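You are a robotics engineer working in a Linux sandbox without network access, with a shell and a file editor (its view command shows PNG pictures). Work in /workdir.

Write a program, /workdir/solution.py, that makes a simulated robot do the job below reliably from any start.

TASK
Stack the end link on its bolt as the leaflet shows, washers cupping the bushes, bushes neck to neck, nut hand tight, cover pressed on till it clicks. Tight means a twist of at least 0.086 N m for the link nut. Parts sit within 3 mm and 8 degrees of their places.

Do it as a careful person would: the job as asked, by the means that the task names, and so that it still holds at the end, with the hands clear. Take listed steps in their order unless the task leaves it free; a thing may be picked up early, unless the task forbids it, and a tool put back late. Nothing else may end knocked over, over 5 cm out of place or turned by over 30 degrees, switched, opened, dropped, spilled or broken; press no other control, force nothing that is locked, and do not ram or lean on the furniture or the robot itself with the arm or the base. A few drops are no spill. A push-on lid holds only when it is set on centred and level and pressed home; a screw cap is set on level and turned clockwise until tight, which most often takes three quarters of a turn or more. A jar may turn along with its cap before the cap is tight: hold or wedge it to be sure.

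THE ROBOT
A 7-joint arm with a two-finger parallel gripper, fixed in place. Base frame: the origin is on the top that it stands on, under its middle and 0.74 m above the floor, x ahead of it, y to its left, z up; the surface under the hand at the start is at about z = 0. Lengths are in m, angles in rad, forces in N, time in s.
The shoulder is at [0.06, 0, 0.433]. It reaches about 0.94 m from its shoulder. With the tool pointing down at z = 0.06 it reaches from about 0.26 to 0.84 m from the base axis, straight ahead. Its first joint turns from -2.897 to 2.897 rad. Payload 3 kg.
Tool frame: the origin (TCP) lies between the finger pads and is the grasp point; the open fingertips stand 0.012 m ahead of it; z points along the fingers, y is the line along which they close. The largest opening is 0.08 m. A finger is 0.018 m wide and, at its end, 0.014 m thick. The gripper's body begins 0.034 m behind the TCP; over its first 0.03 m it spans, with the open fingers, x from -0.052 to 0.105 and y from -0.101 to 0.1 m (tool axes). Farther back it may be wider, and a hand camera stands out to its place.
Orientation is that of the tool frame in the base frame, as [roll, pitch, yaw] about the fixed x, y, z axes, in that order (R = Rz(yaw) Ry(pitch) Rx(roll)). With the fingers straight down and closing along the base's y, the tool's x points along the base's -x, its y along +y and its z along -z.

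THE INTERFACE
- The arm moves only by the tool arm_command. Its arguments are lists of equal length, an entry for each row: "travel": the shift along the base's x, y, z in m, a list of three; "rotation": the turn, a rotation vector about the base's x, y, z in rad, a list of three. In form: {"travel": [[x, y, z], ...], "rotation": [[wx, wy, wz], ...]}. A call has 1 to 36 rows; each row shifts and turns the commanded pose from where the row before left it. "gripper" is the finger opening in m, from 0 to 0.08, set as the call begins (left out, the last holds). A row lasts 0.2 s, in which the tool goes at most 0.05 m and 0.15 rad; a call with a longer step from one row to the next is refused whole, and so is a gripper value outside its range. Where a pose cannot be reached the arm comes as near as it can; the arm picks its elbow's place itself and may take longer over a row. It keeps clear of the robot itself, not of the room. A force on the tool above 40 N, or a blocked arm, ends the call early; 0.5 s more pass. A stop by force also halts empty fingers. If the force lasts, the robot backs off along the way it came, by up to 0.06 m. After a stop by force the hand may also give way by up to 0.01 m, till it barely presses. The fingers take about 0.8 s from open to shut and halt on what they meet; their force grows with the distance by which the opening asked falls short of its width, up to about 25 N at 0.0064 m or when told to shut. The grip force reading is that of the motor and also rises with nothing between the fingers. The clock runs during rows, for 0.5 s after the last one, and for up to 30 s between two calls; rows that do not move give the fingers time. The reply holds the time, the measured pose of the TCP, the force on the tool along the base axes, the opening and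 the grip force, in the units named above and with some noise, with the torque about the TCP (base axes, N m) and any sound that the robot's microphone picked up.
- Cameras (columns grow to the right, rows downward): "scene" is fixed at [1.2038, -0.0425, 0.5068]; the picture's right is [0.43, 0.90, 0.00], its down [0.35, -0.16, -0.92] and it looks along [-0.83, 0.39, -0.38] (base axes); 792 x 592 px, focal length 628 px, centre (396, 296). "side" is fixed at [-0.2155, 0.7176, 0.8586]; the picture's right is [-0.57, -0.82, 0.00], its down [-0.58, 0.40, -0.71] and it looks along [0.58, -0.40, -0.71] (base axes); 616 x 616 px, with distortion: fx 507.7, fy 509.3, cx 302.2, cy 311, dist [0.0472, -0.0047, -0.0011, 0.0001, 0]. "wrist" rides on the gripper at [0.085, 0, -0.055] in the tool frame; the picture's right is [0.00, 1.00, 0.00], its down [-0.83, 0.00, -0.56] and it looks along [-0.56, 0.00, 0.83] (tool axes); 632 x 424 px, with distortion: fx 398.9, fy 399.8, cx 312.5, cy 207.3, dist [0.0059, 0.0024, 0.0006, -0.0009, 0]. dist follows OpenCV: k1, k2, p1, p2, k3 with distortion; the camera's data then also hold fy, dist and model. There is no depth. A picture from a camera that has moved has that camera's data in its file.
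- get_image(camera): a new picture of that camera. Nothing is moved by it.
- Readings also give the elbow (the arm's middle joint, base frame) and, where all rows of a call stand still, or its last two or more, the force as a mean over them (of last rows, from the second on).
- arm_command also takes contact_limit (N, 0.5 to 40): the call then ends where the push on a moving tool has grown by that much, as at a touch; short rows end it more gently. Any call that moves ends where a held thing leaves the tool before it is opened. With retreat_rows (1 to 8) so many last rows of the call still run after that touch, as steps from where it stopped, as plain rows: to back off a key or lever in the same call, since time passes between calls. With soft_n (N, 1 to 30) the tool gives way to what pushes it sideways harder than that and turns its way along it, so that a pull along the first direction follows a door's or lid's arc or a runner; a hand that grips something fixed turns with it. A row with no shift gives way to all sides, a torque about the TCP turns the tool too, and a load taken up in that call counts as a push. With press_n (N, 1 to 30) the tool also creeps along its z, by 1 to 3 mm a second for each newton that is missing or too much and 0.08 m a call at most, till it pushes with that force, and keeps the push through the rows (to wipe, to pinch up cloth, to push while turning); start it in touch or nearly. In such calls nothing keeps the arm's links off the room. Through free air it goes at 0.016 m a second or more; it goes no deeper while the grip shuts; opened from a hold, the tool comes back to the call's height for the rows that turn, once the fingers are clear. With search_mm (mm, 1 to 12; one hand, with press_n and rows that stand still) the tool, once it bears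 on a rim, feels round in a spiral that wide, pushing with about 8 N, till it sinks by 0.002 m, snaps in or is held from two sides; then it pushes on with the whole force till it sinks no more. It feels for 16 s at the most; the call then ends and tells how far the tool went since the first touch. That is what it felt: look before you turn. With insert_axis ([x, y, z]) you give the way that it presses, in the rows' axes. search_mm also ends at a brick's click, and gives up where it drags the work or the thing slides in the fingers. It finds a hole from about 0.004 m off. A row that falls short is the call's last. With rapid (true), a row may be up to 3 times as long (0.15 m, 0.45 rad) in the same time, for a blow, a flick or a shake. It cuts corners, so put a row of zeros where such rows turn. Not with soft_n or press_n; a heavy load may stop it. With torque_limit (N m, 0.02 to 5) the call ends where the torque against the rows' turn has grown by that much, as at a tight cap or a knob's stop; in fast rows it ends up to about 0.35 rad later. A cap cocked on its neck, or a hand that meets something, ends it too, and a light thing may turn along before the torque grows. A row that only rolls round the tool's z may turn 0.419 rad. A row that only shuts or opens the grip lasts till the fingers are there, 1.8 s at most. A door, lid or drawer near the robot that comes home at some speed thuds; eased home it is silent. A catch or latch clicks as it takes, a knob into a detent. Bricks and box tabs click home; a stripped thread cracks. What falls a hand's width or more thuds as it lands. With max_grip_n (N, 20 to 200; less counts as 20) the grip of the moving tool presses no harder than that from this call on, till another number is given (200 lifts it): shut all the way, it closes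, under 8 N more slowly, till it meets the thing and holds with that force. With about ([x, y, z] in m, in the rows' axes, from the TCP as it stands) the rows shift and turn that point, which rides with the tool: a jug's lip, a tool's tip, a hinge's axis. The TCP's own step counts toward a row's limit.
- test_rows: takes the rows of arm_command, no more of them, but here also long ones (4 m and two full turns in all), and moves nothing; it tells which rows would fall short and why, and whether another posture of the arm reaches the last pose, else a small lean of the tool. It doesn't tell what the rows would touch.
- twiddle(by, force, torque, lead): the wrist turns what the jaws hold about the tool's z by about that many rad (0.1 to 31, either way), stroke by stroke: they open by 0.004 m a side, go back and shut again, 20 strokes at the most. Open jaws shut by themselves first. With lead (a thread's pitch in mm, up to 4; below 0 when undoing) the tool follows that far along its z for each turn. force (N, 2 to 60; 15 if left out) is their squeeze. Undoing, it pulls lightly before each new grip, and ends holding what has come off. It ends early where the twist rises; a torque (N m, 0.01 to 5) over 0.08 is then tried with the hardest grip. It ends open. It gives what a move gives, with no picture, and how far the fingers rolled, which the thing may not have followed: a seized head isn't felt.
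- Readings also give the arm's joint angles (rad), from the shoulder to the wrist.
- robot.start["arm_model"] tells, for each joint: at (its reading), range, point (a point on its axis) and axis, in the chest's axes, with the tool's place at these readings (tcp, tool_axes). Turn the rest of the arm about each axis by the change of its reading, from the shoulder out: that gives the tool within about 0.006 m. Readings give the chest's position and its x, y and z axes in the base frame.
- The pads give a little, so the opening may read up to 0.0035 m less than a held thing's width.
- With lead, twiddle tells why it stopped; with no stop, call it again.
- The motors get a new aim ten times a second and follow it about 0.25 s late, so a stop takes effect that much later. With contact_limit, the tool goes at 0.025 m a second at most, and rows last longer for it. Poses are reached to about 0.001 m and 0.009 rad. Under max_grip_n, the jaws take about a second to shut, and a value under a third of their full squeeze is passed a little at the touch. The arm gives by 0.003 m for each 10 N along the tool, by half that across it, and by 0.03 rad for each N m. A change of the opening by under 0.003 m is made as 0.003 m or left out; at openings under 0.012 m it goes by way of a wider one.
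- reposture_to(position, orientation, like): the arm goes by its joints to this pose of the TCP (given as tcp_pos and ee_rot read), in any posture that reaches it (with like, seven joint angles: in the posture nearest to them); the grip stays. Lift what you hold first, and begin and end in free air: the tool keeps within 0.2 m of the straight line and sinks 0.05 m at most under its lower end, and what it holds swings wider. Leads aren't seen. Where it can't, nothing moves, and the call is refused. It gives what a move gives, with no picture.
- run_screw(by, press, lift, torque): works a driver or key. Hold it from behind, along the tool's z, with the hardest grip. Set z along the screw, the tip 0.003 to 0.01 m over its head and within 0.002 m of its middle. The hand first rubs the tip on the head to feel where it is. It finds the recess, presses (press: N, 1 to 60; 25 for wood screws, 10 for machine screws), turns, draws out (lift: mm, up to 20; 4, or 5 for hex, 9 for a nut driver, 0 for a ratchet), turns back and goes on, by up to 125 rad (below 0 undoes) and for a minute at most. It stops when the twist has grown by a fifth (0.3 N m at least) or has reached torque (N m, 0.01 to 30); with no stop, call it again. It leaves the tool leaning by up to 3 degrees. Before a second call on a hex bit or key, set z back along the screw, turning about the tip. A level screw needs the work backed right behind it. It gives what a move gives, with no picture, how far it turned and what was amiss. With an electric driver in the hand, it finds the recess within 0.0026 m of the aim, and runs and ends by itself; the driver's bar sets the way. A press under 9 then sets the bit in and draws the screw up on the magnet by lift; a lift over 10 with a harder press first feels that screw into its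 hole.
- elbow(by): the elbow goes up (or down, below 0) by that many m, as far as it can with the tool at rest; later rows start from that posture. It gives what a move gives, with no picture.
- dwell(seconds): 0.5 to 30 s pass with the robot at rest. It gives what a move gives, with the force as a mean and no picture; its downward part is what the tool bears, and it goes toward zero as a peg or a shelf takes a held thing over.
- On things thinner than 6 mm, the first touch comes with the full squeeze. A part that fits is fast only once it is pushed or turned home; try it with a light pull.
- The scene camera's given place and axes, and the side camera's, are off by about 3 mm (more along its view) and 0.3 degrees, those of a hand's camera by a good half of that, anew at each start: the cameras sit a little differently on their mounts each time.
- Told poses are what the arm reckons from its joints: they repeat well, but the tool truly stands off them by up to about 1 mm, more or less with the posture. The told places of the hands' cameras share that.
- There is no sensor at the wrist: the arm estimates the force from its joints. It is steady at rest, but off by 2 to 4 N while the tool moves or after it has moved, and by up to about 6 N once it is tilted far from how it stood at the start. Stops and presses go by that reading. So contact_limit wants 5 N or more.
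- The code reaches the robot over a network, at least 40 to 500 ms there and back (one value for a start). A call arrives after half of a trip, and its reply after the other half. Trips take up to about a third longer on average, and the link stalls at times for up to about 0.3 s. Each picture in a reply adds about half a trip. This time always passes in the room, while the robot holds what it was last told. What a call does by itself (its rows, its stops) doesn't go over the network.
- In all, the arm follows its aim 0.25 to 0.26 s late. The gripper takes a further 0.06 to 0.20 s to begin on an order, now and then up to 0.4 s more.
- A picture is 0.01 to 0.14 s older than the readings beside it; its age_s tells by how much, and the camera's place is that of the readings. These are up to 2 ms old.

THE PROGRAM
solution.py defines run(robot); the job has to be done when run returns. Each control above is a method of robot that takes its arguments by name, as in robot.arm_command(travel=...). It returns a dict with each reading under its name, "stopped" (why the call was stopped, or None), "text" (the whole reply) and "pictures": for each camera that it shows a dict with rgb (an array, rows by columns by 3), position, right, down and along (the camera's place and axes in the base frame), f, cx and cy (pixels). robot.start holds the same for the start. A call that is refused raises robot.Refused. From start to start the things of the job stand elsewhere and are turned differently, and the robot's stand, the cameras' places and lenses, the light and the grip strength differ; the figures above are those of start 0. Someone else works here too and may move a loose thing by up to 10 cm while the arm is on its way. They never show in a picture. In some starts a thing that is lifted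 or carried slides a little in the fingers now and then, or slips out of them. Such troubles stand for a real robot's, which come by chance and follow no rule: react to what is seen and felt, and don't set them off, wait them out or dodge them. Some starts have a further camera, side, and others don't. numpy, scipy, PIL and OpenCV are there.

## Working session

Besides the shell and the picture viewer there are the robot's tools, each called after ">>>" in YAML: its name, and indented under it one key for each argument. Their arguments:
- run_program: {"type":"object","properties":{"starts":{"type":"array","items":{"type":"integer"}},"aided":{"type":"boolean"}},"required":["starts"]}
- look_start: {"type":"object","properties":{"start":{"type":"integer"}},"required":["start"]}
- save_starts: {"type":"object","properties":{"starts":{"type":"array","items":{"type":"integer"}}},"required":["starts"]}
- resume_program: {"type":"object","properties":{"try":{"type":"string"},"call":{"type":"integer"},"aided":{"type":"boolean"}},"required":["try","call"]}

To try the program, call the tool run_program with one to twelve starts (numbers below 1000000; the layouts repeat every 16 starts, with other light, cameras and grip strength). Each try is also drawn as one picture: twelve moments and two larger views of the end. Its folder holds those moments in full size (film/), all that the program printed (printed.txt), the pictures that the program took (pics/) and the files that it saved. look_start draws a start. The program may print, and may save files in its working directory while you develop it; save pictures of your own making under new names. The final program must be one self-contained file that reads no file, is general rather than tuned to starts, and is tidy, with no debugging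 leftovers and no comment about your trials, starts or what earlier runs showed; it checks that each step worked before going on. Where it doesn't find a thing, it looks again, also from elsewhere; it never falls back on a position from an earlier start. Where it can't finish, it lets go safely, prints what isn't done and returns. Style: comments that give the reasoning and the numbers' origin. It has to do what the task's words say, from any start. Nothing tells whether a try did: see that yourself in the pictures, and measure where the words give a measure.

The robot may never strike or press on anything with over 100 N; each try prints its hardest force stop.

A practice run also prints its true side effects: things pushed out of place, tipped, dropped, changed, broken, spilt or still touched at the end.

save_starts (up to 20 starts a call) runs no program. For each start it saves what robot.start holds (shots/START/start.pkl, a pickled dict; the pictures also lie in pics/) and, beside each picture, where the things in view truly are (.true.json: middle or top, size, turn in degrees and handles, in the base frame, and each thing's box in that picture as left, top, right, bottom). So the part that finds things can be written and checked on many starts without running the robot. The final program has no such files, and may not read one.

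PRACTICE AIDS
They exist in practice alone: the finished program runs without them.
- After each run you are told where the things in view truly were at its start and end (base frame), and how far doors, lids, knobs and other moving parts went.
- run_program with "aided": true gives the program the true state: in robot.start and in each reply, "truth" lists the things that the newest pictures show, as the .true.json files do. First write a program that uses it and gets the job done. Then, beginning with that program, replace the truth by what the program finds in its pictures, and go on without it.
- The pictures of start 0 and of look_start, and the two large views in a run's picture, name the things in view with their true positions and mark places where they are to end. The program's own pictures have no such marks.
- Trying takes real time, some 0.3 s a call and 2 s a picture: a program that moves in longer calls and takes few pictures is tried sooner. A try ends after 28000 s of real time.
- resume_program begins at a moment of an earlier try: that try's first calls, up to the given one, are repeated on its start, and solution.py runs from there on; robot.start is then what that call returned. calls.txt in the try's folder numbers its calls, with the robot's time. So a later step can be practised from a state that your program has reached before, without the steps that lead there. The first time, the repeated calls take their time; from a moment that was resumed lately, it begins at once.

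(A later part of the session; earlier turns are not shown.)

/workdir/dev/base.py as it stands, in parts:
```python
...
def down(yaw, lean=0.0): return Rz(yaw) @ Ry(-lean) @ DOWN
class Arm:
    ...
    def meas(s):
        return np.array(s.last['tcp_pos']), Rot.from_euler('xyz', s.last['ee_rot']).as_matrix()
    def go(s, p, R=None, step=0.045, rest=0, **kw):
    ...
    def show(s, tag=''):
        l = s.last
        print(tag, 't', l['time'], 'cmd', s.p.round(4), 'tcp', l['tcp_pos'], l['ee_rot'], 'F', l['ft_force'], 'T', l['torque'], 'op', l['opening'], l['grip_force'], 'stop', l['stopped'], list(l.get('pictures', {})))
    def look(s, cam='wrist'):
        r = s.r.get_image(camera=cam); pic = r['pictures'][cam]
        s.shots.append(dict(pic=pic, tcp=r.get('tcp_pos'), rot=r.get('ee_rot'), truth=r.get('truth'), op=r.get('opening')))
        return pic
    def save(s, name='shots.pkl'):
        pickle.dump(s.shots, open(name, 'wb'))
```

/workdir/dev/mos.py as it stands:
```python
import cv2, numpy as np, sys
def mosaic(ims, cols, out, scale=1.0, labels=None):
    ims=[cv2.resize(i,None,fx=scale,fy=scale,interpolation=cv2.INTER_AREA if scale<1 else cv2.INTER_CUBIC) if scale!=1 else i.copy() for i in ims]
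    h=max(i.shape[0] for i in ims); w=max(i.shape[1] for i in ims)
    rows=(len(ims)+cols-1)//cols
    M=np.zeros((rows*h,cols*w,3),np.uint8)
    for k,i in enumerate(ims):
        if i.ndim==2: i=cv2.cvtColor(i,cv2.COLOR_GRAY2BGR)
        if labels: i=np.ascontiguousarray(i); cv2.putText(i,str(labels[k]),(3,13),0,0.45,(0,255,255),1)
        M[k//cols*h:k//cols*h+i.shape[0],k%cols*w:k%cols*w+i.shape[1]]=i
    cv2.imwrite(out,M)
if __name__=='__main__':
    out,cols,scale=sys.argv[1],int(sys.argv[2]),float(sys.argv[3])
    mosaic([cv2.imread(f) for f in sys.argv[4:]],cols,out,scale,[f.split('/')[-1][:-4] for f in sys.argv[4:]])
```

View /workdir/dev/m.png

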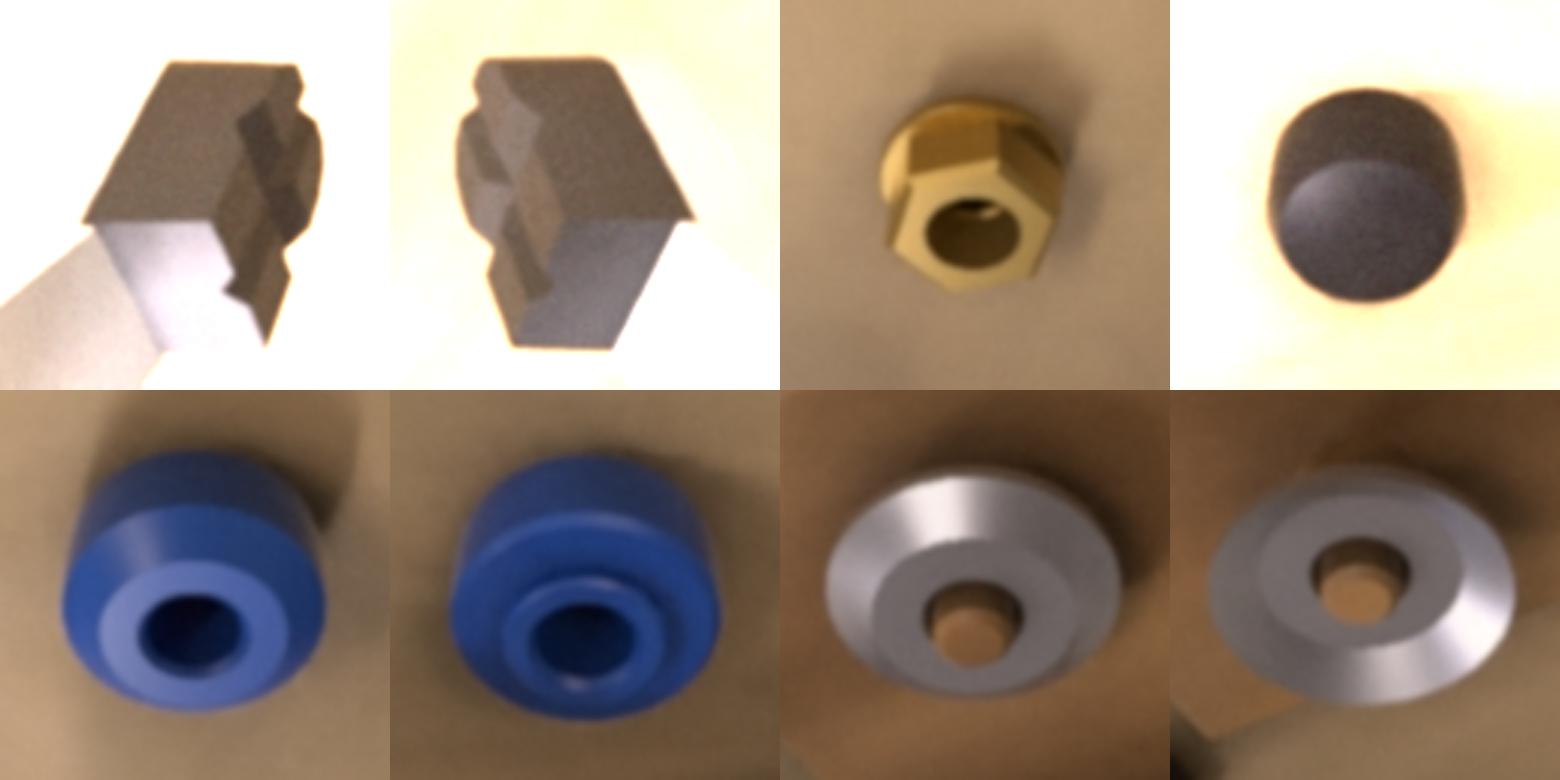

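```bash
cd /workdir; cat > dev/e2.py <<'EOF'
def run(robot):
    a = Arm(robot)
    B=np.array([0.485,0.268])
    a.go([0.4,0.3,0.35])
    for yaw in [-1.0,0.0,0.5,1.0,2.0,3.0,3.6]:
        a.go([B[0],B[1],0.225], down(yaw),rest=2); a.show(); a.look()
    a.go([0.34,0.42,0.3], down(1.57,0.3)); a.show(); a.look()
    a.go([0.26,0.42,0.22], down(1.57,0.3)); a.show(); a.look()
    a.go([0.44,0.42,0.22], down(1.57,0.3)); a.show(); a.look()
    a.go([0.34,0.38,0.3], down(1.57,0.0))
    a.go([0.34,0.2,0.3], down(0.5,0.0))
    a.go([0.38,0.21,0.15], down(0.5,0.5)); a.show(); a.look()
    a.look('scene'); a.look('side')
    a.save()
EOF
cat dev/base.py dev/e2.py > solution.py
cat > dev/cam.py <<'EOF'
import numpy as np, cv2
class Cam:
    def __init__(s,pic):
        s.p=np.array(pic['position'],float); R=np.array([pic['right'],pic['down'],pic['along']],float)
        u,_,vt=np.linalg.svd(R); s.R=u@vt
        s.K=np.array([[pic['f'],0,pic['cx']],[0,pic.get('fy',pic['f']),pic['cy']],[0,0,1.]])
        s.d=np.array(pic.get('dist',np.zeros(5)),float); s.rgb=pic['rgb']
    def proj(s,X):
        X=np.asarray(X,float); c=(X-s.p)@s.R.T; x=c[...,0]/c[...,2]; y=c[...,1]/c[...,2]
        k1,k2,p1,p2,k3=s.d; r2=x*x+y*y; f=1+k1*r2+k2*r2*r2+k3*r2**3
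        xd=x*f+2*p1*x*y+p2*(r2+2*x*x); yd=y*f+p1*(r2+2*y*y)+2*p2*x*y
        return np.stack([xd*s.K[0,0]+s.K[0,2],yd*s.K[1,1]+s.K[1,2]],-1)
    def ray(s,uv):
        n=cv2.undistortPoints(np.array(uv,float).reshape(-1,1,2),s.K,s.d).reshape(-1,2)
        d=np.c_[n,np.ones(len(n))]@s.R; d/=np.linalg.norm(d,axis=1)[:,None]
        return d.reshape(np.shape(uv)[:-1]+(3,))
    def on(s,uv,z):
        d=s.ray(uv); return s.p+d*((z-s.p[2])/d[...,2])[...,None]
def tri(cams,uvs):
    A=np.zeros((3,3));b=np.zeros(3)
    for c,uv in zip(cams,uvs):
        d=c.ray(uv); M=np.eye(3)-np.outer(d,d); A+=M; b+=M@c.p
    return np.linalg.solve(A,b)
EOF
python3 - <<'EOF'
import sys,pickle; sys.path.insert(0,'/workdir/dev'); from cam import *
S=pickle.load(open('/workdir/runs/002_start0/shots.pkl','rb'))
s=pickle.load(open('/workdir/shots/0/start.pkl','rb'))
c=Cam(S[5]['pic']); sc=Cam(s['pictures']['scene'])
print(tri([c,sc],[(421,246),(380,288)]), tri([c,sc],[(368,94),(381,377)]))
EOF
```

```text
[0.44933992 0.28907387 0.17594666] [0.4484805  0.28886578 0.0311965 ]
```

```bash
cd /workdir; sed -i 's/B=np.array(\[0.485,0.268\])/B=np.array([0.449,0.289])/' dev/e2.py; sed -i 's/a.go(\[0.38,0.21,0.15\], down(0.5,0.5))/a.go([0.37,0.2,0.15], down(0.8,0.5))/' dev/e2.py; cat dev/base.py dev/e2.py > solution.py
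```

```text
(no output)
```

>>> run_program:
  starts: [0]

```text
start 0: the program ran to its end; ended at 42 s after 27 calls; force stops 0; side effects: none; picture: runs/003_start0/film.png
truly, at the start (base frame, m): cup washer middle [0.214, 0.247, 0.033], turned -14.0 degrees; link bush middle [0.602, 0.425, 0.01], turned -1.0 degrees; link bush middle [0.686, 0.137, 0.01], turned -20.0 degrees; cup washer middle [0.23, 0.309, 0.029], turned -14.0 degrees; link spacer middle [0.67, 0.314, 0.025], turned -134.0 degrees; cup washer middle [0.317, 0.287, 0.033], turned -14.0 degrees; link bush middle [0.449, 0.402, 0.01], turned 142.0 degrees; link bush middle [0.656, 0.269, 0.01], turned 4.0 degrees; cup washer middle [0.301, 0.225, 0.029], turned -14.0 degrees; link nut middle [0.527, 0.138, 0.006], turned -154.0 degrees; nut cover middle [0.721, 0.371, 0.009], turned -50.0 degrees; leaflet middle [0.343, 0.54, 0.133], turned -1.0 degrees; washer board middle [0.266, 0.267, 0.018], turned -14.0 degrees
truly, at the end (base frame, m): cup washer middle [0.214, 0.247, 0.033], turned -14.0 degrees; link bush middle [0.602, 0.425, 0.01], turned -1.0 degrees; link bush middle [0.686, 0.137, 0.01], turned -20.0 degrees; cup washer middle [0.23, 0.309, 0.029], turned -14.0 degrees; link spacer middle [0.67, 0.314, 0.025], turned -134.0 degrees; cup washer middle [0.317, 0.287, 0.033], turned -14.0 degrees; link bush middle [0.449, 0.402, 0.01], turned 142.0 degrees; link bush middle [0.656, 0.269, 0.01], turned 4.0 degrees; cup washer middle [0.301, 0.225, 0.029], turned -14.0 degrees; link nut middle [0.527, 0.138, 0.006], turned -154.0 degrees; nut cover middle [0.721, 0.371, 0.009], turned -50.0 degrees; washer board middle [0.266, 0.267, 0.018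], turned -14.0 degrees; leaflet middle [0.343, 0.54, 0.133], turned -1.0 degrees
 t 4.7 cmd [0.449 0.289 0.225] tcp [0.4492, 0.2884, 0.2254] [-3.14, 0.0, 2.14] F [-0.3, 0.5, 0.8] T [-0.12, 0.0, -0.02] op 0.0801 0.1 stop None []
 t 8.3 cmd [0.449 0.289 0.225] tcp [0.4491, 0.2887, 0.2252] [-3.141, 0.0, -3.141] F [-0.2, -0.4, 1.0] T [0.03, -0.09, -0.05] op 0.0801 0.0 stop None []
 t 11.1 cmd [0.449 0.289 0.225] tcp [0.4489, 0.2889, 0.225] [-3.141, 0.0, -2.644] F [0.8, -1.0, 0.8] T [0.11, 0.11, -0.02] op 0.0801 0.0 stop None []
 t 13.9 cmd [0.449 0.289 0.225] tcp [0.4488, 0.2888, 0.225] [-3.142, -0.002, -2.14] F [0.1, -0.1, 1.9] T [0.07, 0.06, -0.09] op 0.0801 0.0 stop None []
 t 17.5 cmd [0.449 0.289 0.225] tcp [0.4488, 0.2887, 0.2255] [3.14, -0.004, -1.143] F [-0.2, -0.2, 1.6] T [0.0, -0.11, 0.0] op 0.0801 0.0 stop None []
 t 21.1 cmd [0.449 0.289 0.225] tcp [0.4485, 0.2885, 0.2253] [3.142, 0.002, -0.145] F [0.0, -0.4, 0.1] T [0.06, -0.12, -0.03] op 0.0801 0.1 stop None []
 t 24.0 cmd [0.449 0.289 0.225] tcp [0.4486, 0.2886, 0.2254] [3.14, 0.0, 0.457] F [-0.6, -1.5, -0.2] T [0.16, -0.09, 0.02] op 0.0801 0.0 stop None []
 t 28.7 cmd [0.34 0.42 0.3 ] tcp [0.3385, 0.4186, 0.3003] [-3.14, 0.299, -1.577] F [0.0, 0.7, -0.2] T [-0.12, -0.15, -0.1] op 0.0801 0.0 stop None []
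 t 31.0 cmd [0.26 0.42 0.22] tcp [0.258, 0.4186, 0.2199] [-3.138, 0.3, -1.574] F [0.2, -1.0, 1.6] T [-0.02, 0.02, -0.06] op 0.0801 0.1 stop None []
 t 33.7 cmd [0.44 0.42 0.22] tcp [0.4389, 0.4186, 0.2202] [3.141, 0.299, -1.574] F [-0.5, -0.6, 1.1] T [-0.05, -0.05, -0.1] op 0.0801 0.0 stop None []
 t 40.3 cmd [0.37 0.2  0.15] tcp [0.3553, 0.1989, 0.2181] [3.121, 0.269, -2.487] F [0.7, -1.1, 1.1] T [-0.12, 0.02, 0.05] op 0.0801 0.1 stop None []
```

```bash
cd /workdir; P=runs/003_start0/pics; ls $P | grep png | tr '\n' ' '; F=($(ls $P/*wrist.png)); python3 dev/mos.py dev/m.png 3 0.8 ${F[1]} ${F[2]} ${F[4]} ${F[5]} ${F[6]} ${F[7]} ${F[8]} ${F[9]} ${F[10]}; cat $P/000_wrist.json; echo; cat ${F[2]%png}json
```

```text
000_scene.png 000_side.png 000_wrist.png 003_wrist.png 006_wrist.png 009_wrist.png 011_wrist.png 014_wrist.png 016_wrist.png 019_wrist.png 021_wrist.png 024_wrist.png 026_wrist.png 031_wrist.png 032_scene.png 033_side.png {"position": [0.199, 0.4542, 0.4529], "right": [-0.0006, 1.0, 0.0001], "down": [0.8268, 0.0004, 0.5625], "along": [0.5625, 0.0005, -0.8268], "f": 398.9, "cx": 312.5, "cy": 207.3, "fy": 399.8, "dist": [0.0059, 0.0024, 0.0006, -0.0009, 0], "model": "radial", "age_s": 0.081}
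{"position": [0.3622, 0.2889, 0.2804], "right": [-0.0003, 1.0, -0.0005], "down": [0.827, 0.0005, 0.5621], "along": [0.5621, -0.0002, -0.827], "f": 398.9, "cx": 312.5, "cy": 207.3, "fy": 399.8, "dist": [0.0059, 0.0024, 0.0006, -0.0009, 0], "model": "radial", "age_s": 0.068}
```

View /workdir/dev/m.png

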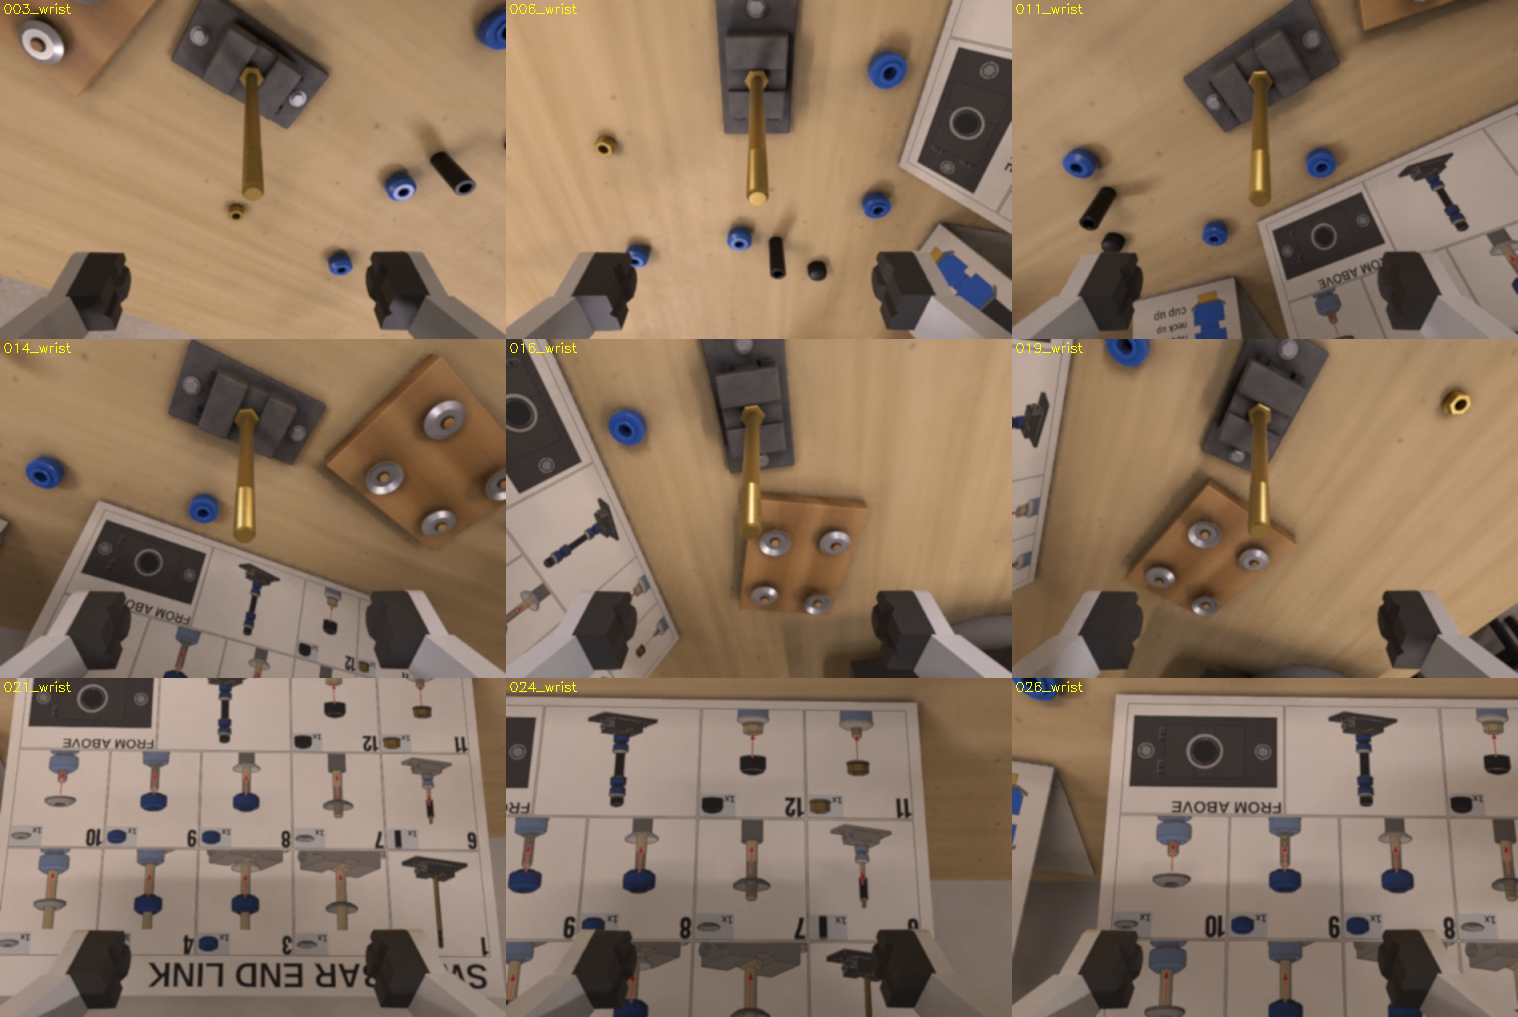

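```bash
cd /workdir; python3 - <<'EOF'
import sys,pickle; sys.path.insert(0,'/workdir/dev'); from cam import *; from mos import mosaic
from scipy.spatial.transform import Rotation as Rot
ims=[]
for i in range(16):
    s=pickle.load(open(f'/workdir/shots/{i}/start.pkl','rb'))
    c=Cam(s['pictures']['wrist']); R=Rot.from_euler('xyz',s['ee_rot']).as_matrix()
    print(i,((c.p-s['tcp_pos'])@R*1000).round(1),(c.R@R).round(4)[[0,2]].tolist())
    ims.append(cv2.convertScaleAbs(c.rgb[305:335,140:170,::-1],alpha=2))
S=pickle.load(open('/workdir/runs/003_start0/shots.pkl','rb'))
out=[]
for k in [0,1,5]:
    c=Cam(S[k]['pic']); im=c.rgb[60:290,250:380].astype(np.float32)+4; L=np.log(im)
    out+= [c.rgb[60:290,250:380,::-1], np.clip((L[...,1]-L[...,2])*200,0,255).astype(np.uint8), np.clip((L[...,0]-L[...,1])*500,0,255).astype(np.uint8)]
mosaic(out,9,'dev/m.png',1.5)
mosaic(ims,16,'dev/m2.png',3.65)
a=cv2.imread('dev/m.png');b=cv2.imread('dev/m2.png'); w=min(a.shape[1],b.shape[1]); cv2.imwrite('dev/m.png',np.vstack([a[:,:w],b[:,:w]]))
EOF
```

```text
0 [ 86.4  -0.  -55.3] [[0.0, 1.0, 0.0004], [-0.5625, -0.0004, 0.8268]]
1 [ 83.5   0.2 -55. ] [[-0.0019, 1.0, 0.0008], [-0.5616, -0.0017, 0.8274]]
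2 [ 84.8  -1.6 -54.9] [[-0.0013, 1.0, -0.0014], [-0.5638, 0.0004, 0.8259]]
3 [ 85.6   1.4 -55.4] [[-0.0004, 1.0, -0.0012], [-0.5634, 0.0008, 0.8262]]
4 [ 85.1   1.  -55. ] [[0.001, 1.0, 0.0001], [-0.5634, 0.0005, 0.8262]]
5 [ 83.5   0.3 -55.2] [[0.0004, 1.0, -0.002], [-0.5611, 0.0019, 0.8277]]
6 [ 85.2  -1.3 -55.4] [[0.0002, 1.0, 0.0003], [-0.5625, -0.0001, 0.8268]]
7 [ 83.8   0.1 -55.2] [[0.0009, 1.0, -0.0008], [-0.5624, 0.0012, 0.8269]]
8 [ 86.3   1.6 -55.4] [[-0.0024, 1.0, -0.0006], [-0.5623, -0.0009, 0.827]]
9 [ 84.1  -0.4 -54.9] [[-0.0005, 1.0, -0.0006], [-0.5627, 0.0002, 0.8267]]
10 [ 86.3   0.7 -55.1] [[-0.0006, 1.0, -0.0], [-0.5612, -0.0003, 0.8277]]
11 [ 84.1  -0.8 -55.3] [[0.0007, 1.0, -0.0003], [-0.5623, 0.0006, 0.8269]]
12 [ 84.1  -1.2 -55.4] [[-0.0006, 1.0, -0.0004], [-0.5609, -0.0, 0.8279]]
13 [ 83.8  -0.4 -55.1] [[-0.0016, 1.0, 0.0008], [-0.5618, -0.0016, 0.8273]]
14 [ 85.7  -1.4 -55.1] [[0.0004, 1.0, 0.0004], [-0.563, -0.0001, 0.8265]]
15 [ 84.1  -0.1 -55.2] [[-0.0016, 1.0, 0.0001], [-0.5621, -0.001, 0.8271]]
```

View /workdir/dev/m.png

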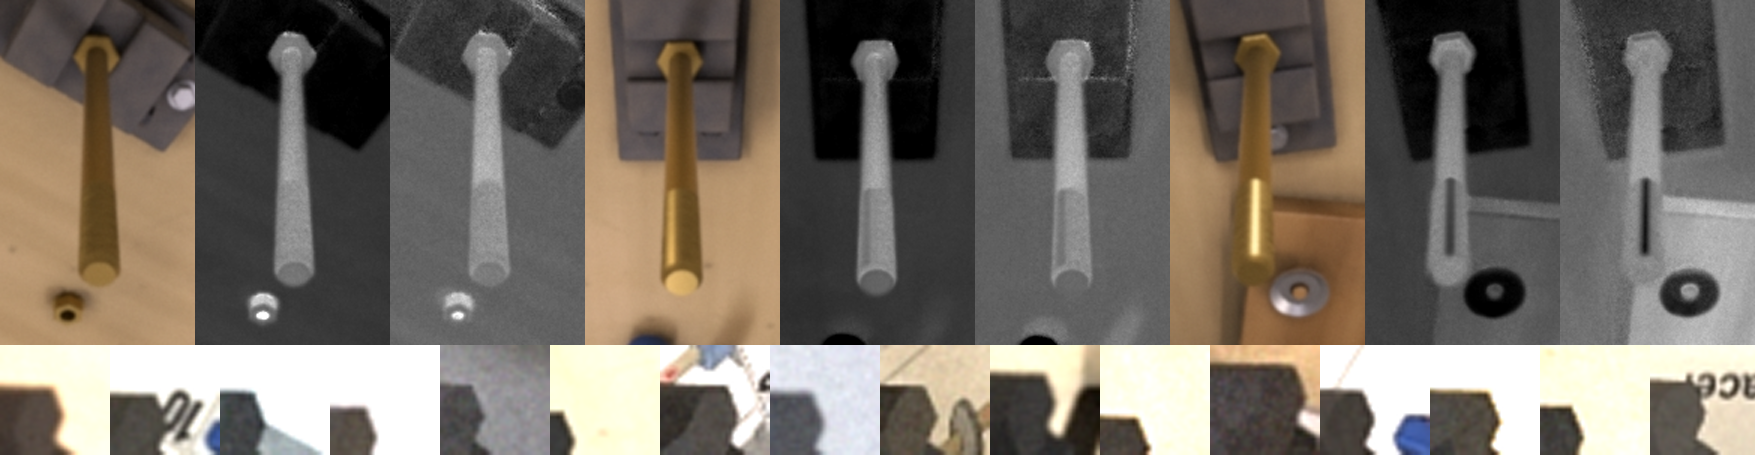

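```bash
cd /workdir; cat > dev/b1.py <<'EOF'
import sys,pickle; sys.path.insert(0,'/workdir/dev'); from cam import *; from mos import mosaic
from scipy.spatial.transform import Rotation as Rot
from scipy.optimize import least_squares
from scipy.ndimage import map_coordinates, gaussian_filter
import copy
S=pickle.load(open('/workdir/runs/003_start0/shots.pkl','rb'))[:7]
cams=[Cam(s['pic']) for s in S]
for c in cams:
    L=np.log(gaussian_filter(c.rgb.astype(float),(0.7,0.7,0))+4); c.F=L[...,1]-L[...,2]
M=np.array([[0,1,0],[-0.8265,0,-0.5629],[-0.5629,0,0.8265]])
def corr(c,e):
    d=copy.copy(c); Rt=c.R.T@M
    d.p=c.p+Rt@e[:3]; d.R=c.R@Rot.from_rotvec(Rt@e[3:6]).as_matrix().T; return d
def model(c,b):
    x,y,zt,r=b[:4]; v=np.array([x,y])-c.p[:2]; D=np.linalg.norm(v); a0=np.arctan2(v[1],v[0]); h=np.arccos(-r/D)
    P=[];T=[]
    for sg in (1,-1):
        a=a0+sg*h
        for z in np.linspace(0.045,zt-0.003,30): P.append([x+r*np.cos(a)+b[4]*(z-zt),y+r*np.sin(a)+b[5]*(z-zt),z]); T.append([0,0,-sg])
    for a in a0+np.linspace(-1.1,1.1,15): P.append([x+(r-0.0008)*np.cos(a),y+(r-0.0008)*np.sin(a),zt]); T.append([np.sin(a),-np.cos(a),0])
    P=np.array(P);T=np.array(T,float); u=c.proj(P); t=c.proj(P+T*1e-4)-u; t/=np.linalg.norm(t,axis=1)[:,None]; n=np.c_[t[:,1],-t[:,0]]
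    ce=c.proj(np.c_[np.full(len(P),x),np.full(len(P),y),P[:,2]]); n*=np.sign(((u-ce)*n).sum(1))[:,None]
    return u,n
x=np.r_[0.449,0.289,0.176,0.00475,0,0,np.zeros(6)]
for rng in (14,8,4,3):
    obs=[]
    for c in cams:
        u,n=model(corr(c,x[6:]),x); t=np.arange(-rng-1,rng+1.01,0.25); q=u[:,None]+t[None,:,None]*n[:,None]
        pr=map_coordinates(c.F,[q[...,1],q[...,0]],order=1); g=pr[:,:-8]-pr[:,8:]; k=g.argmax(1); obs.append((u+t[4:-4][k][:,None]*n,n))
    def res(x):
        return np.concatenate([((model(corr(c,x[6:]),x)[0]-o)*n).sum(1) for c,(o,n) in zip(cams,obs)]+[x[6:9]/0.002,x[9:]/0.003,x[4:6]/0.01])
    r=least_squares(res,x,loss='cauchy',f_scale=0.7,x_scale=1e-3); x=r.x; print((x*1000).round(2),np.median(abs(r.fun)))
for c,(o,n) in zip(cams,obs):
    e=((model(corr(c,x[6:]),x)[0]-o)*n).sum(1); print([np.median(e[a:b]).round(2) for a,b in ((0,15),(15,30),(30,45),(45,60),(60,75))])
EOF
python3 dev/b1.py
```

```text
[ 4.4929e+02  2.9046e+02  1.3177e+02  6.3200e+00 -2.8900e+00  5.5800e+00
  3.6950e+01  1.0900e+00 -2.0000e-02  5.8000e-01  4.3000e-01 -1.2000e-01] 0.44941088584400257
[ 4.4886e+02  2.9006e+02  1.5009e+02  5.3600e+00 -2.4000e+00 -2.6100e+00
  9.0000e-02  5.1000e-01 -1.8000e-01 -2.2200e+00  1.0763e+02 -8.0000e-02] 0.3050508327906992
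[ 4.4888e+02  2.9010e+02  1.4920e+02  5.3500e+00 -2.4300e+00 -1.7800e+00
  3.3000e-01  4.7000e-01 -8.0000e-02 -2.6000e+00  1.0924e+02 -7.0000e-02] 0.33132410538155443
[ 4.4888e+02  2.9010e+02  1.4871e+02  5.3700e+00 -2.0900e+00 -1.8900e+00
  3.8000e-01  4.8000e-01 -7.0000e-02 -2.5700e+00  1.1056e+02 -7.0000e-02] 0.26562193792094985
[np.float64(0.23), np.float64(0.26), np.float64(0.3), np.float64(0.3), np.float64(-0.0)]
[np.float64(-0.23), np.float64(0.01), np.float64(0.26), np.float64(0.28), np.float64(-0.25)]
[np.float64(0.04), np.float64(0.03), np.float64(0.23), np.float64(0.03), np.float64(0.24)]
[np.float64(0.55), np.float64(0.27), np.float64(-0.02), np.float64(-0.24), np.float64(0.01)]
[np.float64(-0.2), np.float64(-0.23), np.float64(0.22), np.float64(-0.23), np.float64(0.5)]
[np.float64(0.01), np.float64(-0.48), np.float64(-0.24), np.float64(-0.97), np.float64(-0.01)]
[np.float64(-0.02), np.float64(-0.5), np.float64(0.04), np.float64(-0.21), np.float64(-0.99)]
```

```bash
cd /workdir; cat > dev/e3.py <<'EOF'
def near(a,name,xy):
    T=[t for t in a.last['truth'] if t['name']==name]
    return min(T,key=lambda t:np.hypot(t['centre'][0]-xy[0],t['centre'][1]-xy[1]))
def trim(a,p):
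    for i in range(2):
        m,_=a.meas(); e=np.array(p)-m
        if np.linalg.norm(e)<0.0002: break
        a.go(a.p+e,rest=1)
def run(robot):
    a = Arm(robot)
    B=np.array([0.449,0.290]); top=0.176
    a.go([0.4,0.3,0.3])
    seq=[('cup washer',(0.317,0.287),0.035,0.8,0.032),('link bush',(0.602,0.425),0.014,1.5,0.03),('link bush',(0.686,0.137),0.014,0.2,0.03),('cup washer',(0.301,0.225),0.029,0.8,0.032),
         ('link spacer',(0.67,0.314),0.04,0.8,0.019)]
    for name,xy,z,yaw,w in seq:
        a.go([xy[0],xy[1],0.25],down(yaw),gripper=w+0.016); a.go([xy[0],xy[1],z+0.02],rest=1); 
        a.go([xy[0],xy[1],z],step=0.01,rest=1); trim(a,[xy[0],xy[1],z]); a.show('at'); a.look()
        a.go(a.p,gripper=0.0,rest=3); a.show('shut'); a.look()
        a.go(a.p+[0,0,0.02],step=0.005)
        a.go([xy[0],xy[1],0.25]); a.go([B[0],B[1],0.25],down(0.57)); 
        h=top+0.005+(z if 'washer' not in name else 0.005)
        a.go([B[0],B[1],h],rest=1); trim(a,[B[0],B[1],h]); a.show('over'); a.look()
        r=a.go([a.p[0],a.p[1],top-0.02],step=0.005,contact_limit=6); a.show('down'); a.look()
        print(near(a,name,B))
        r=a.go(a.p,gripper=w+0.012,rest=4); a.show('open'); print([l for l in r['text'].split('\n') if 'sound' in l or 'hear' in l])
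        a.go([a.p[0],a.p[1],0.225]); a.look(); print(near(a,name,B))
        a.go([a.p[0],a.p[1],0.25])
    print([t for t in a.last['truth'] if np.hypot(t['centre'][0]-B[0],t['centre'][1]-B[1])<0.03])
    a.save()
EOF
cat dev/base.py dev/e3.py > solution.py
```

```text
(no output)
```

>>> run_program:
  starts: [0]
  aided: true

```text
start 0: the program ran to its end; ended at 163 s after 106 calls; force stops 0; side effects: none; picture: runs/004_start0/film.png
truly, at the start (base frame, m): cup washer middle [0.214, 0.247, 0.033], turned -14.0 degrees; link bush middle [0.602, 0.425, 0.01], turned -1.0 degrees; link bush middle [0.686, 0.137, 0.01], turned -20.0 degrees; cup washer middle [0.23, 0.309, 0.029], turned -14.0 degrees; link spacer middle [0.67, 0.314, 0.025], turned -134.0 degrees; cup washer middle [0.317, 0.287, 0.033], turned -14.0 degrees; link bush middle [0.449, 0.402, 0.01], turned 142.0 degrees; link bush middle [0.656, 0.269, 0.01], turned 4.0 degrees; cup washer middle [0.301, 0.225, 0.029], turned -14.0 degrees; link nut middle [0.527, 0.138, 0.006], turned -154.0 degrees; nut cover middle [0.721, 0.371, 0.009], turned -50.0 degrees; leaflet middle [0.343, 0.54, 0.133], turned -1.0 degrees; washer board middle [0.266, 0.267, 0.018], turned -14.0 degrees
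truly, at the end (base frame, m): cup washer middle [0.214, 0.247, 0.033], turned -14.0 degrees; link bush middle [0.451, 0.29, 0.045], turned -63.0 degrees; link bush middle [0.451, 0.29, 0.064], turned -22.0 degrees; cup washer middle [0.23, 0.309, 0.029], turned -14.0 degrees; link spacer middle [0.45, 0.29, 0.101], turned -146.0 degrees; cup washer middle [0.451, 0.29, 0.037], turned -33.0 degrees; link bush middle [0.449, 0.402, 0.01], turned 142.0 degrees; link bush middle [0.656, 0.269, 0.01], turned 4.0 degrees; cup washer middle [0.451, 0.29, 0.073], turned -43.0 degrees; link nut middle [0.527, 0.138, 0.006], turned -154.0 degrees; nut cover middle [0.721, 0.371, 0.009], turned -50.0 degrees; washer board middle [0.266, 0.267, 0.018], turned -14.0 degrees; leaflet middle [0.343, 0.54, 0.133], turned -1.0 degrees; side view leaflet middle [0.734, 0.586, 0.133], turned -12.0 degrees
02 0.156 ] tcp [0.4495, 0.2903, 0.1554] [-3.136, 0.0, -2.571] F [2.9, 0.2, 1.4] T [0.11, 0.18, 0.06] op 0.0309 24.9 stop None []
{'name': 'cup washer', 'centre': [0.449, 0.29, 0.155], 'size': [0.032, 0.032, 0.006], 'yaw': -28.0, 'tilt': 179, 'foot_top_z': [0.152, 0.158]}
open t 127.0 cmd [0.4503 0.2902 0.156 ] tcp [0.4487, 0.2906, 0.1554] [-3.136, 0.0, -2.571] F [1.4, -1.2, 1.5] T [0.11, 0.19, 0.0] op 0.0438 0.1 stop None []
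[]
{'name': 'cup washer', 'centre': [0.45, 0.29, 0.073], 'size': [0.032, 0.032, 0.006], 'yaw': -43.0, 'tilt': 180, 'foot_top_z': [0.071, 0.076]}
at t 138.6 cmd [0.6715 0.3141 0.0403] tcp [0.67, 0.3148, 0.0399] [3.141, 0.0, -2.344] F [1.9, -0.8, 1.1] T [0.01, 0.13, 0.02] op 0.0348 0.1 stop None []
shut t 141.4 cmd [0.6715 0.3141 0.0403] tcp [0.67, 0.3147, 0.0399] [3.141, -0.001, -2.344] F [2.0, -0.9, 1.1] T [0.01, 0.15, 0.0] op 0.0189 25.1 stop None []
over t 152.2 cmd [0.4504 0.2899 0.2221] tcp [0.4491, 0.2903, 0.2216] [-3.141, 0.0, -2.576] F [1.0, -1.7, -0.4] T [0.12, 0.25, -0.11] op 0.0186 25.1 stop None []
down t 156.7 cmd [0.4506 0.2909 0.1653] tcp [0.4506, 0.2909, 0.1653] [-3.141, 0.002, -2.576] F [4.4, 1.1, 1.6] T [0.07, 0.11, 0.09] op 0.0186 25.1 stop stopped in row 14: the force on the tool changed by as much as was asked; the commanded pose now lies on the row's line, as far along as the tool got []
{'name': 'link spacer', 'centre': [0.449, 0.29, 0.146], 'size': [0.019, 0.019, 0.05], 'yaw': -148.0, 'tilt': 1, 'foot_top_z': [0.121, 0.171]}
open t 159.9 cmd [0.4506 0.2909 0.1653] tcp [0.4506, 0.291, 0.165] [-3.142, 0.0, -2.574] F [0.6, 1.2, 1.2] T [0.04, 0.09, 0.05] op 0.0306 0.2 stop None []
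[]
{'name': 'link spacer', 'centre': [0.45, 0.29, 0.101], 'size': [0.019, 0.019, 0.05], 'yaw': -146.0, 'tilt': 0, 'foot_top_z': [0.076, 0.126]}
[{'name': 'link bush', 'centre': [0.451, 0.29, 0.045], 'size': [0.03, 0.03, 0.019], 'yaw': -63.0, 'tilt': 0, 'foot_top_z': [0.036, 0.055]}, {'name': 'link bush', 'centre': [0.451, 0.29, 0.064], 'size': [0.03, 0.03, 0.019], 'yaw': -22.0, 'tilt': 180, 'foot_top_z': [0.055, 0.074]}, {'name': 'link spacer', 'centre': [0.45, 0.29, 0.101], 'size': [0.019, 0.019, 0.05], 'yaw': -146.0, 'tilt': 0, 'foot_top_z': [0.076, 0.126]}, {'name': 'cup washer', 'centre': [0.451, 0.29, 0.037], 'size': [0.032, 0.032, 0.006], 'yaw': -33.0, 'tilt': 0, 'foot_top_z': [0.034, 0.039]}, {'name': 'cup washer', 'centre': [0.451, 0.29, 0.073], 'size': [0.032, 0.032, 0.006], 'yaw': -43.0, 'tilt': 180, 'foot_top_z': [0.07, 0.076]}]
```

```bash
cd /workdir; R=runs/004_start0; cut -c1-250 $R/printed.txt | head -26; F=($(ls $R/pics/*wrist.png)); python3 dev/mos.py dev/m.png 4 0.7 ${F[2]} ${F[3]} ${F[4]} ${F[5]} ${F[7]} ${F[8]} ${F[9]} ${F[10]} ${F[13]} ${F[18]} ${F[20]} ${F[23]}
```

```text
at t 12.1 cmd [0.3165 0.2875 0.0352] tcp [0.3165, 0.2877, 0.0355] [-3.14, 0.002, -2.346] F [1.5, 1.3, 1.6] T [-0.03, 0.14, -0.11] op 0.048 0.0 stop None []
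shut t 14.7 cmd [0.3165 0.2875 0.0352] tcp [0.3165, 0.2877, 0.0356] [-3.14, 0.002, -2.346] F [1.4, 1.4, 1.9] T [-0.04, 0.14, -0.1] op 0.0309 24.7 stop None []
over t 26.5 cmd [0.4491 0.2906 0.1853] tcp [0.4487, 0.2897, 0.1856] [3.14, 0.0, -2.572] F [-0.5, -1.6, 0.5] T [0.12, -0.14, 0.06] op 0.0309 24.8 stop None []
down t 29.2 cmd [0.4491 0.2906 0.156 ] tcp [0.4491, 0.2897, 0.1562] [3.14, 0.0, -2.572] F [1.1, -0.2, 1.7] T [0.01, 0.15, 0.0] op 0.0309 25.0 stop None []
{'name': 'cup washer', 'centre': [0.449, 0.29, 0.153], 'size': [0.032, 0.032, 0.006], 'yaw': -28.0, 'tilt': 4, 'foot_top_z': [0.149, 0.157]}
open t 32.1 cmd [0.4491 0.2906 0.156 ] tcp [0.449, 0.2897, 0.1564] [3.14, 0.0, -2.572] F [1.2, -0.2, 1.8] T [0.01, 0.15, -0.01] op 0.0438 0.1 stop None []
['heard: thud']
{'name': 'cup washer', 'centre': [0.45, 0.29, 0.037], 'size': [0.032, 0.032, 0.006], 'yaw': -31.0, 'tilt': 0, 'foot_top_z': [0.034, 0.04]}
at t 44.4 cmd [0.6025 0.4257 0.0139] tcp [0.6021, 0.4253, 0.014] [3.14, -0.002, -1.644] F [0.6, -0.5, 1.8] T [0.15, 0.0, 0.04] op 0.0468 0.1 stop None []
shut t 47.3 cmd [0.6025 0.4257 0.0139] tcp [0.6021, 0.4253, 0.0141] [3.14, -0.002, -1.644] F [0.5, -0.5, 1.8] T [0.17, -0.01, 0.04] op 0.0297 24.7 stop None []
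over t 58.3 cmd [0.45   0.2906 0.1943] tcp [0.4493, 0.29, 0.1941] [-3.138, 0.002, -2.573] F [0.6, -2.0, 1.1] T [0.25, 0.02, 0.06] op 0.0294 25.0 stop None []
down t 61.6 cmd [0.45   0.2906 0.156 ] tcp [0.4497, 0.2904, 0.1563] [-3.138, 0.002, -2.573] F [-0.2, -1.2, 2.0] T [0.07, -0.08, 0.07] op 0.0291 25.2 stop None []
{'name': 'link bush', 'centre': [0.45, 0.29, 0.152], 'size': [0.03, 0.03, 0.019], 'yaw': -44.0, 'tilt': 2, 'foot_top_z': [0.142, 0.162]}
open t 64.5 cmd [0.45   0.2906 0.156 ] tcp [0.4496, 0.2904, 0.1564] [-3.138, 0.002, -2.573] F [-0.2, -1.3, 2.1] T [0.1, -0.12, 0.04] op 0.042 0.0 stop None []
[]
{'name': 'link bush', 'centre': [0.45, 0.29, 0.046], 'size': [0.03, 0.03, 0.019], 'yaw': -62.0, 'tilt': 0, 'foot_top_z': [0.036, 0.055]}
at t 76.4 cmd [0.6869 0.1373 0.0143] tcp [0.6859, 0.1372, 0.0142] [-3.14, -0.002, -2.945] F [0.0, 0.2, 0.9] T [0.06, 0.08, 0.18] op 0.0459 0.0 stop None []
shut t 79.0 cmd [0.6869 0.1373 0.0143] tcp [0.6859, 0.1372, 0.0142] [-3.14, -0.002, -2.945] F [0.0, 0.2, 0.9] T [0.06, 0.1, 0.14] op 0.0297 24.6 stop None []
over t 90.4 cmd [0.4503 0.2903 0.1957] tcp [0.4491, 0.2905, 0.1956] [-3.139, 0.0, -2.572] F [-0.7, -1.6, -0.3] T [0.05, -0.03, -0.01] op 0.0297 25.4 stop None []
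down t 93.5 cmd [0.4503 0.2903 0.156 ] tcp [0.4493, 0.2904, 0.1555] [-3.139, 0.0, -2.572] F [-1.4, -1.4, 2.5] T [0.14, -0.16, 0.07] op 0.0291 25.0 stop None []
{'name': 'link bush', 'centre': [0.45, 0.29, 0.046], 'size': [0.03, 0.03, 0.019], 'yaw': -62.0, 'tilt': 0, 'foot_top_z': [0.036, 0.055]}
open t 96.5 cmd [0.4503 0.2903 0.156 ] tcp [0.4493, 0.2904, 0.1556] [-3.139, 0.0, -2.572] F [-1.4, -1.3, 2.7] T [0.08, -0.16, 0.05] op 0.042 0.2 stop None []
['heard: thud']
{'name': 'link bush', 'centre': [0.45, 0.29, 0.046], 'size': [0.03, 0.03, 0.019], 'yaw': -62.0, 'tilt': 0, 'foot_top_z': [0.036, 0.055]}
at t 107.9 cmd [0.3023 0.2251 0.0265] tcp [0.3013, 0.2252, 0.0301] [3.142, 0.001, -2.342] F [0.3, -2.5, 13.8] T [0.17, 0.31, 0.12] op 0.0477 0.1 stop None []
shut t 110.7 cmd [0.3023 0.2251 0.0265] tcp [0.3012, 0.2257, 0.0302] [3.141, 0.0, -2.339] F [-2.1, 0.3, 13.9] T [0.11, 0.01, -0.01] op 0.0309 24.9 stop None []
```

View /workdir/dev/m.png

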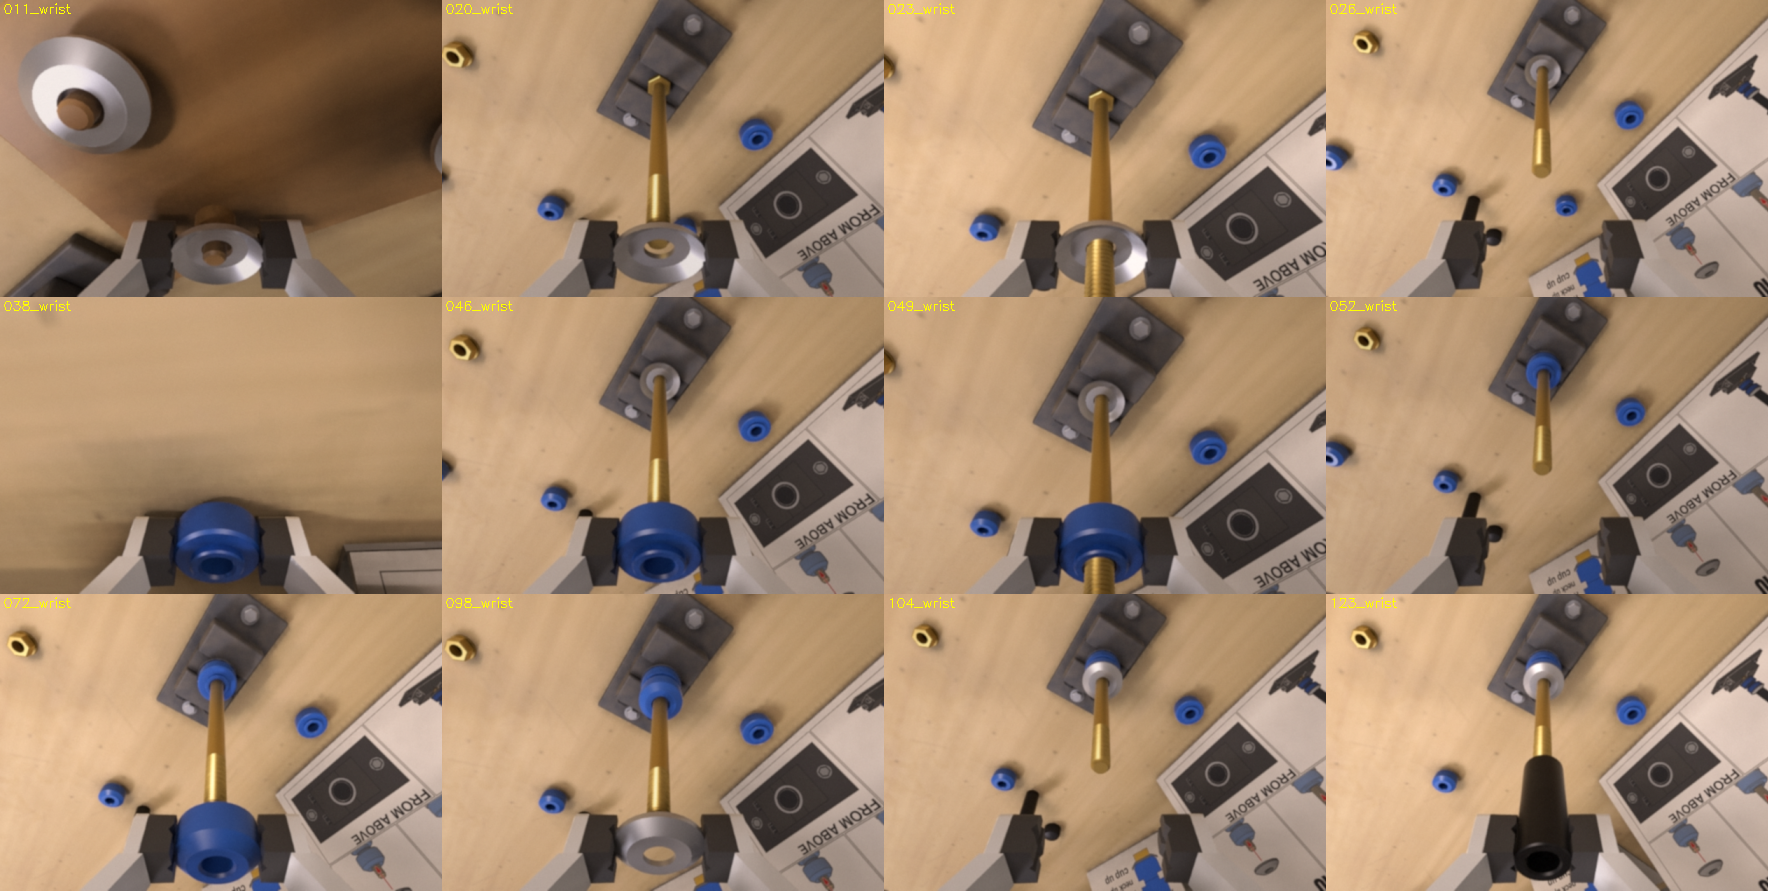

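```bash
cd /workdir; cat > dev/e4.py <<'EOF'
def near(a,name,xy):
    T=[t for t in a.last['truth'] if t['name']==name]
    return min(T,key=lambda t:np.hypot(t['centre'][0]-xy[0],t['centre'][1]-xy[1])) if T else None
def trim(a,p):
    for i in range(2):
        m,_=a.meas(); e=np.array(p)-m
        if np.linalg.norm(e)<0.0003: break
        a.go(a.p+e,rest=1)
def run(robot):
    a = Arm(robot)
    B=np.array([0.4495,0.290]); top=0.176
    seq=[('cup washer',(0.214,0.247),0.034,0.8,0.032,0.005),('link bush',(0.449,0.402),0.014,1.82,0.03,0.014),('link bush',(0.656,0.269),0.014,1.25,0.03,0.014),('cup washer',(0.23,0.309),0.032,0.8,0.032,0.005),
         ('link nut',(0.527,0.138),0.0145,np.radians(-154+180),0.02,0.0145)]
    for name,xy,z,yaw,w,hang in seq:
        a.go([xy[0],xy[1],0.25],down(yaw),gripper=w+0.016); a.go([xy[0],xy[1],z+0.15]); a.go([xy[0],xy[1],z+0.02],contact_limit=10,rest=1); a.show('pre')
        if name=='link nut': a.look()
        a.go([xy[0],xy[1],z],step=0.01,rest=1); trim(a,[xy[0],xy[1],z]); a.show('at')
        a.go(a.p,gripper=0.0,rest=3); a.show('shut')
        a.go(a.p+[0,0,0.02],step=0.005)
        a.go([xy[0],xy[1],0.25]); a.go([B[0],B[1],0.25],down(0.57)); 
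        h=top+0.005+hang
        a.go([B[0],B[1],h],rest=1); trim(a,[B[0],B[1],h]); a.show('over'); a.look()
        r=a.go([a.p[0],a.p[1],top-0.02],step=0.005,contact_limit=6); a.show('down'); a.look()
        if name=='link nut': break
        r=a.go(a.p,gripper=w+0.012,rest=4); a.show('open')
        a.go([a.p[0],a.p[1],0.225]); a.look()
        a.go([a.p[0],a.p[1],0.25])
    print([t for t in a.last['truth'] if np.hypot(t['centre'][0]-B[0],t['centre'][1]-B[1])<0.03])
    a.save()
EOF
cat dev/base.py dev/e4.py > solution.py; tail -2 runs/004_start0/calls.txt
```

```text
105 161.6 s get_image
106 163.0 s arm_command
```

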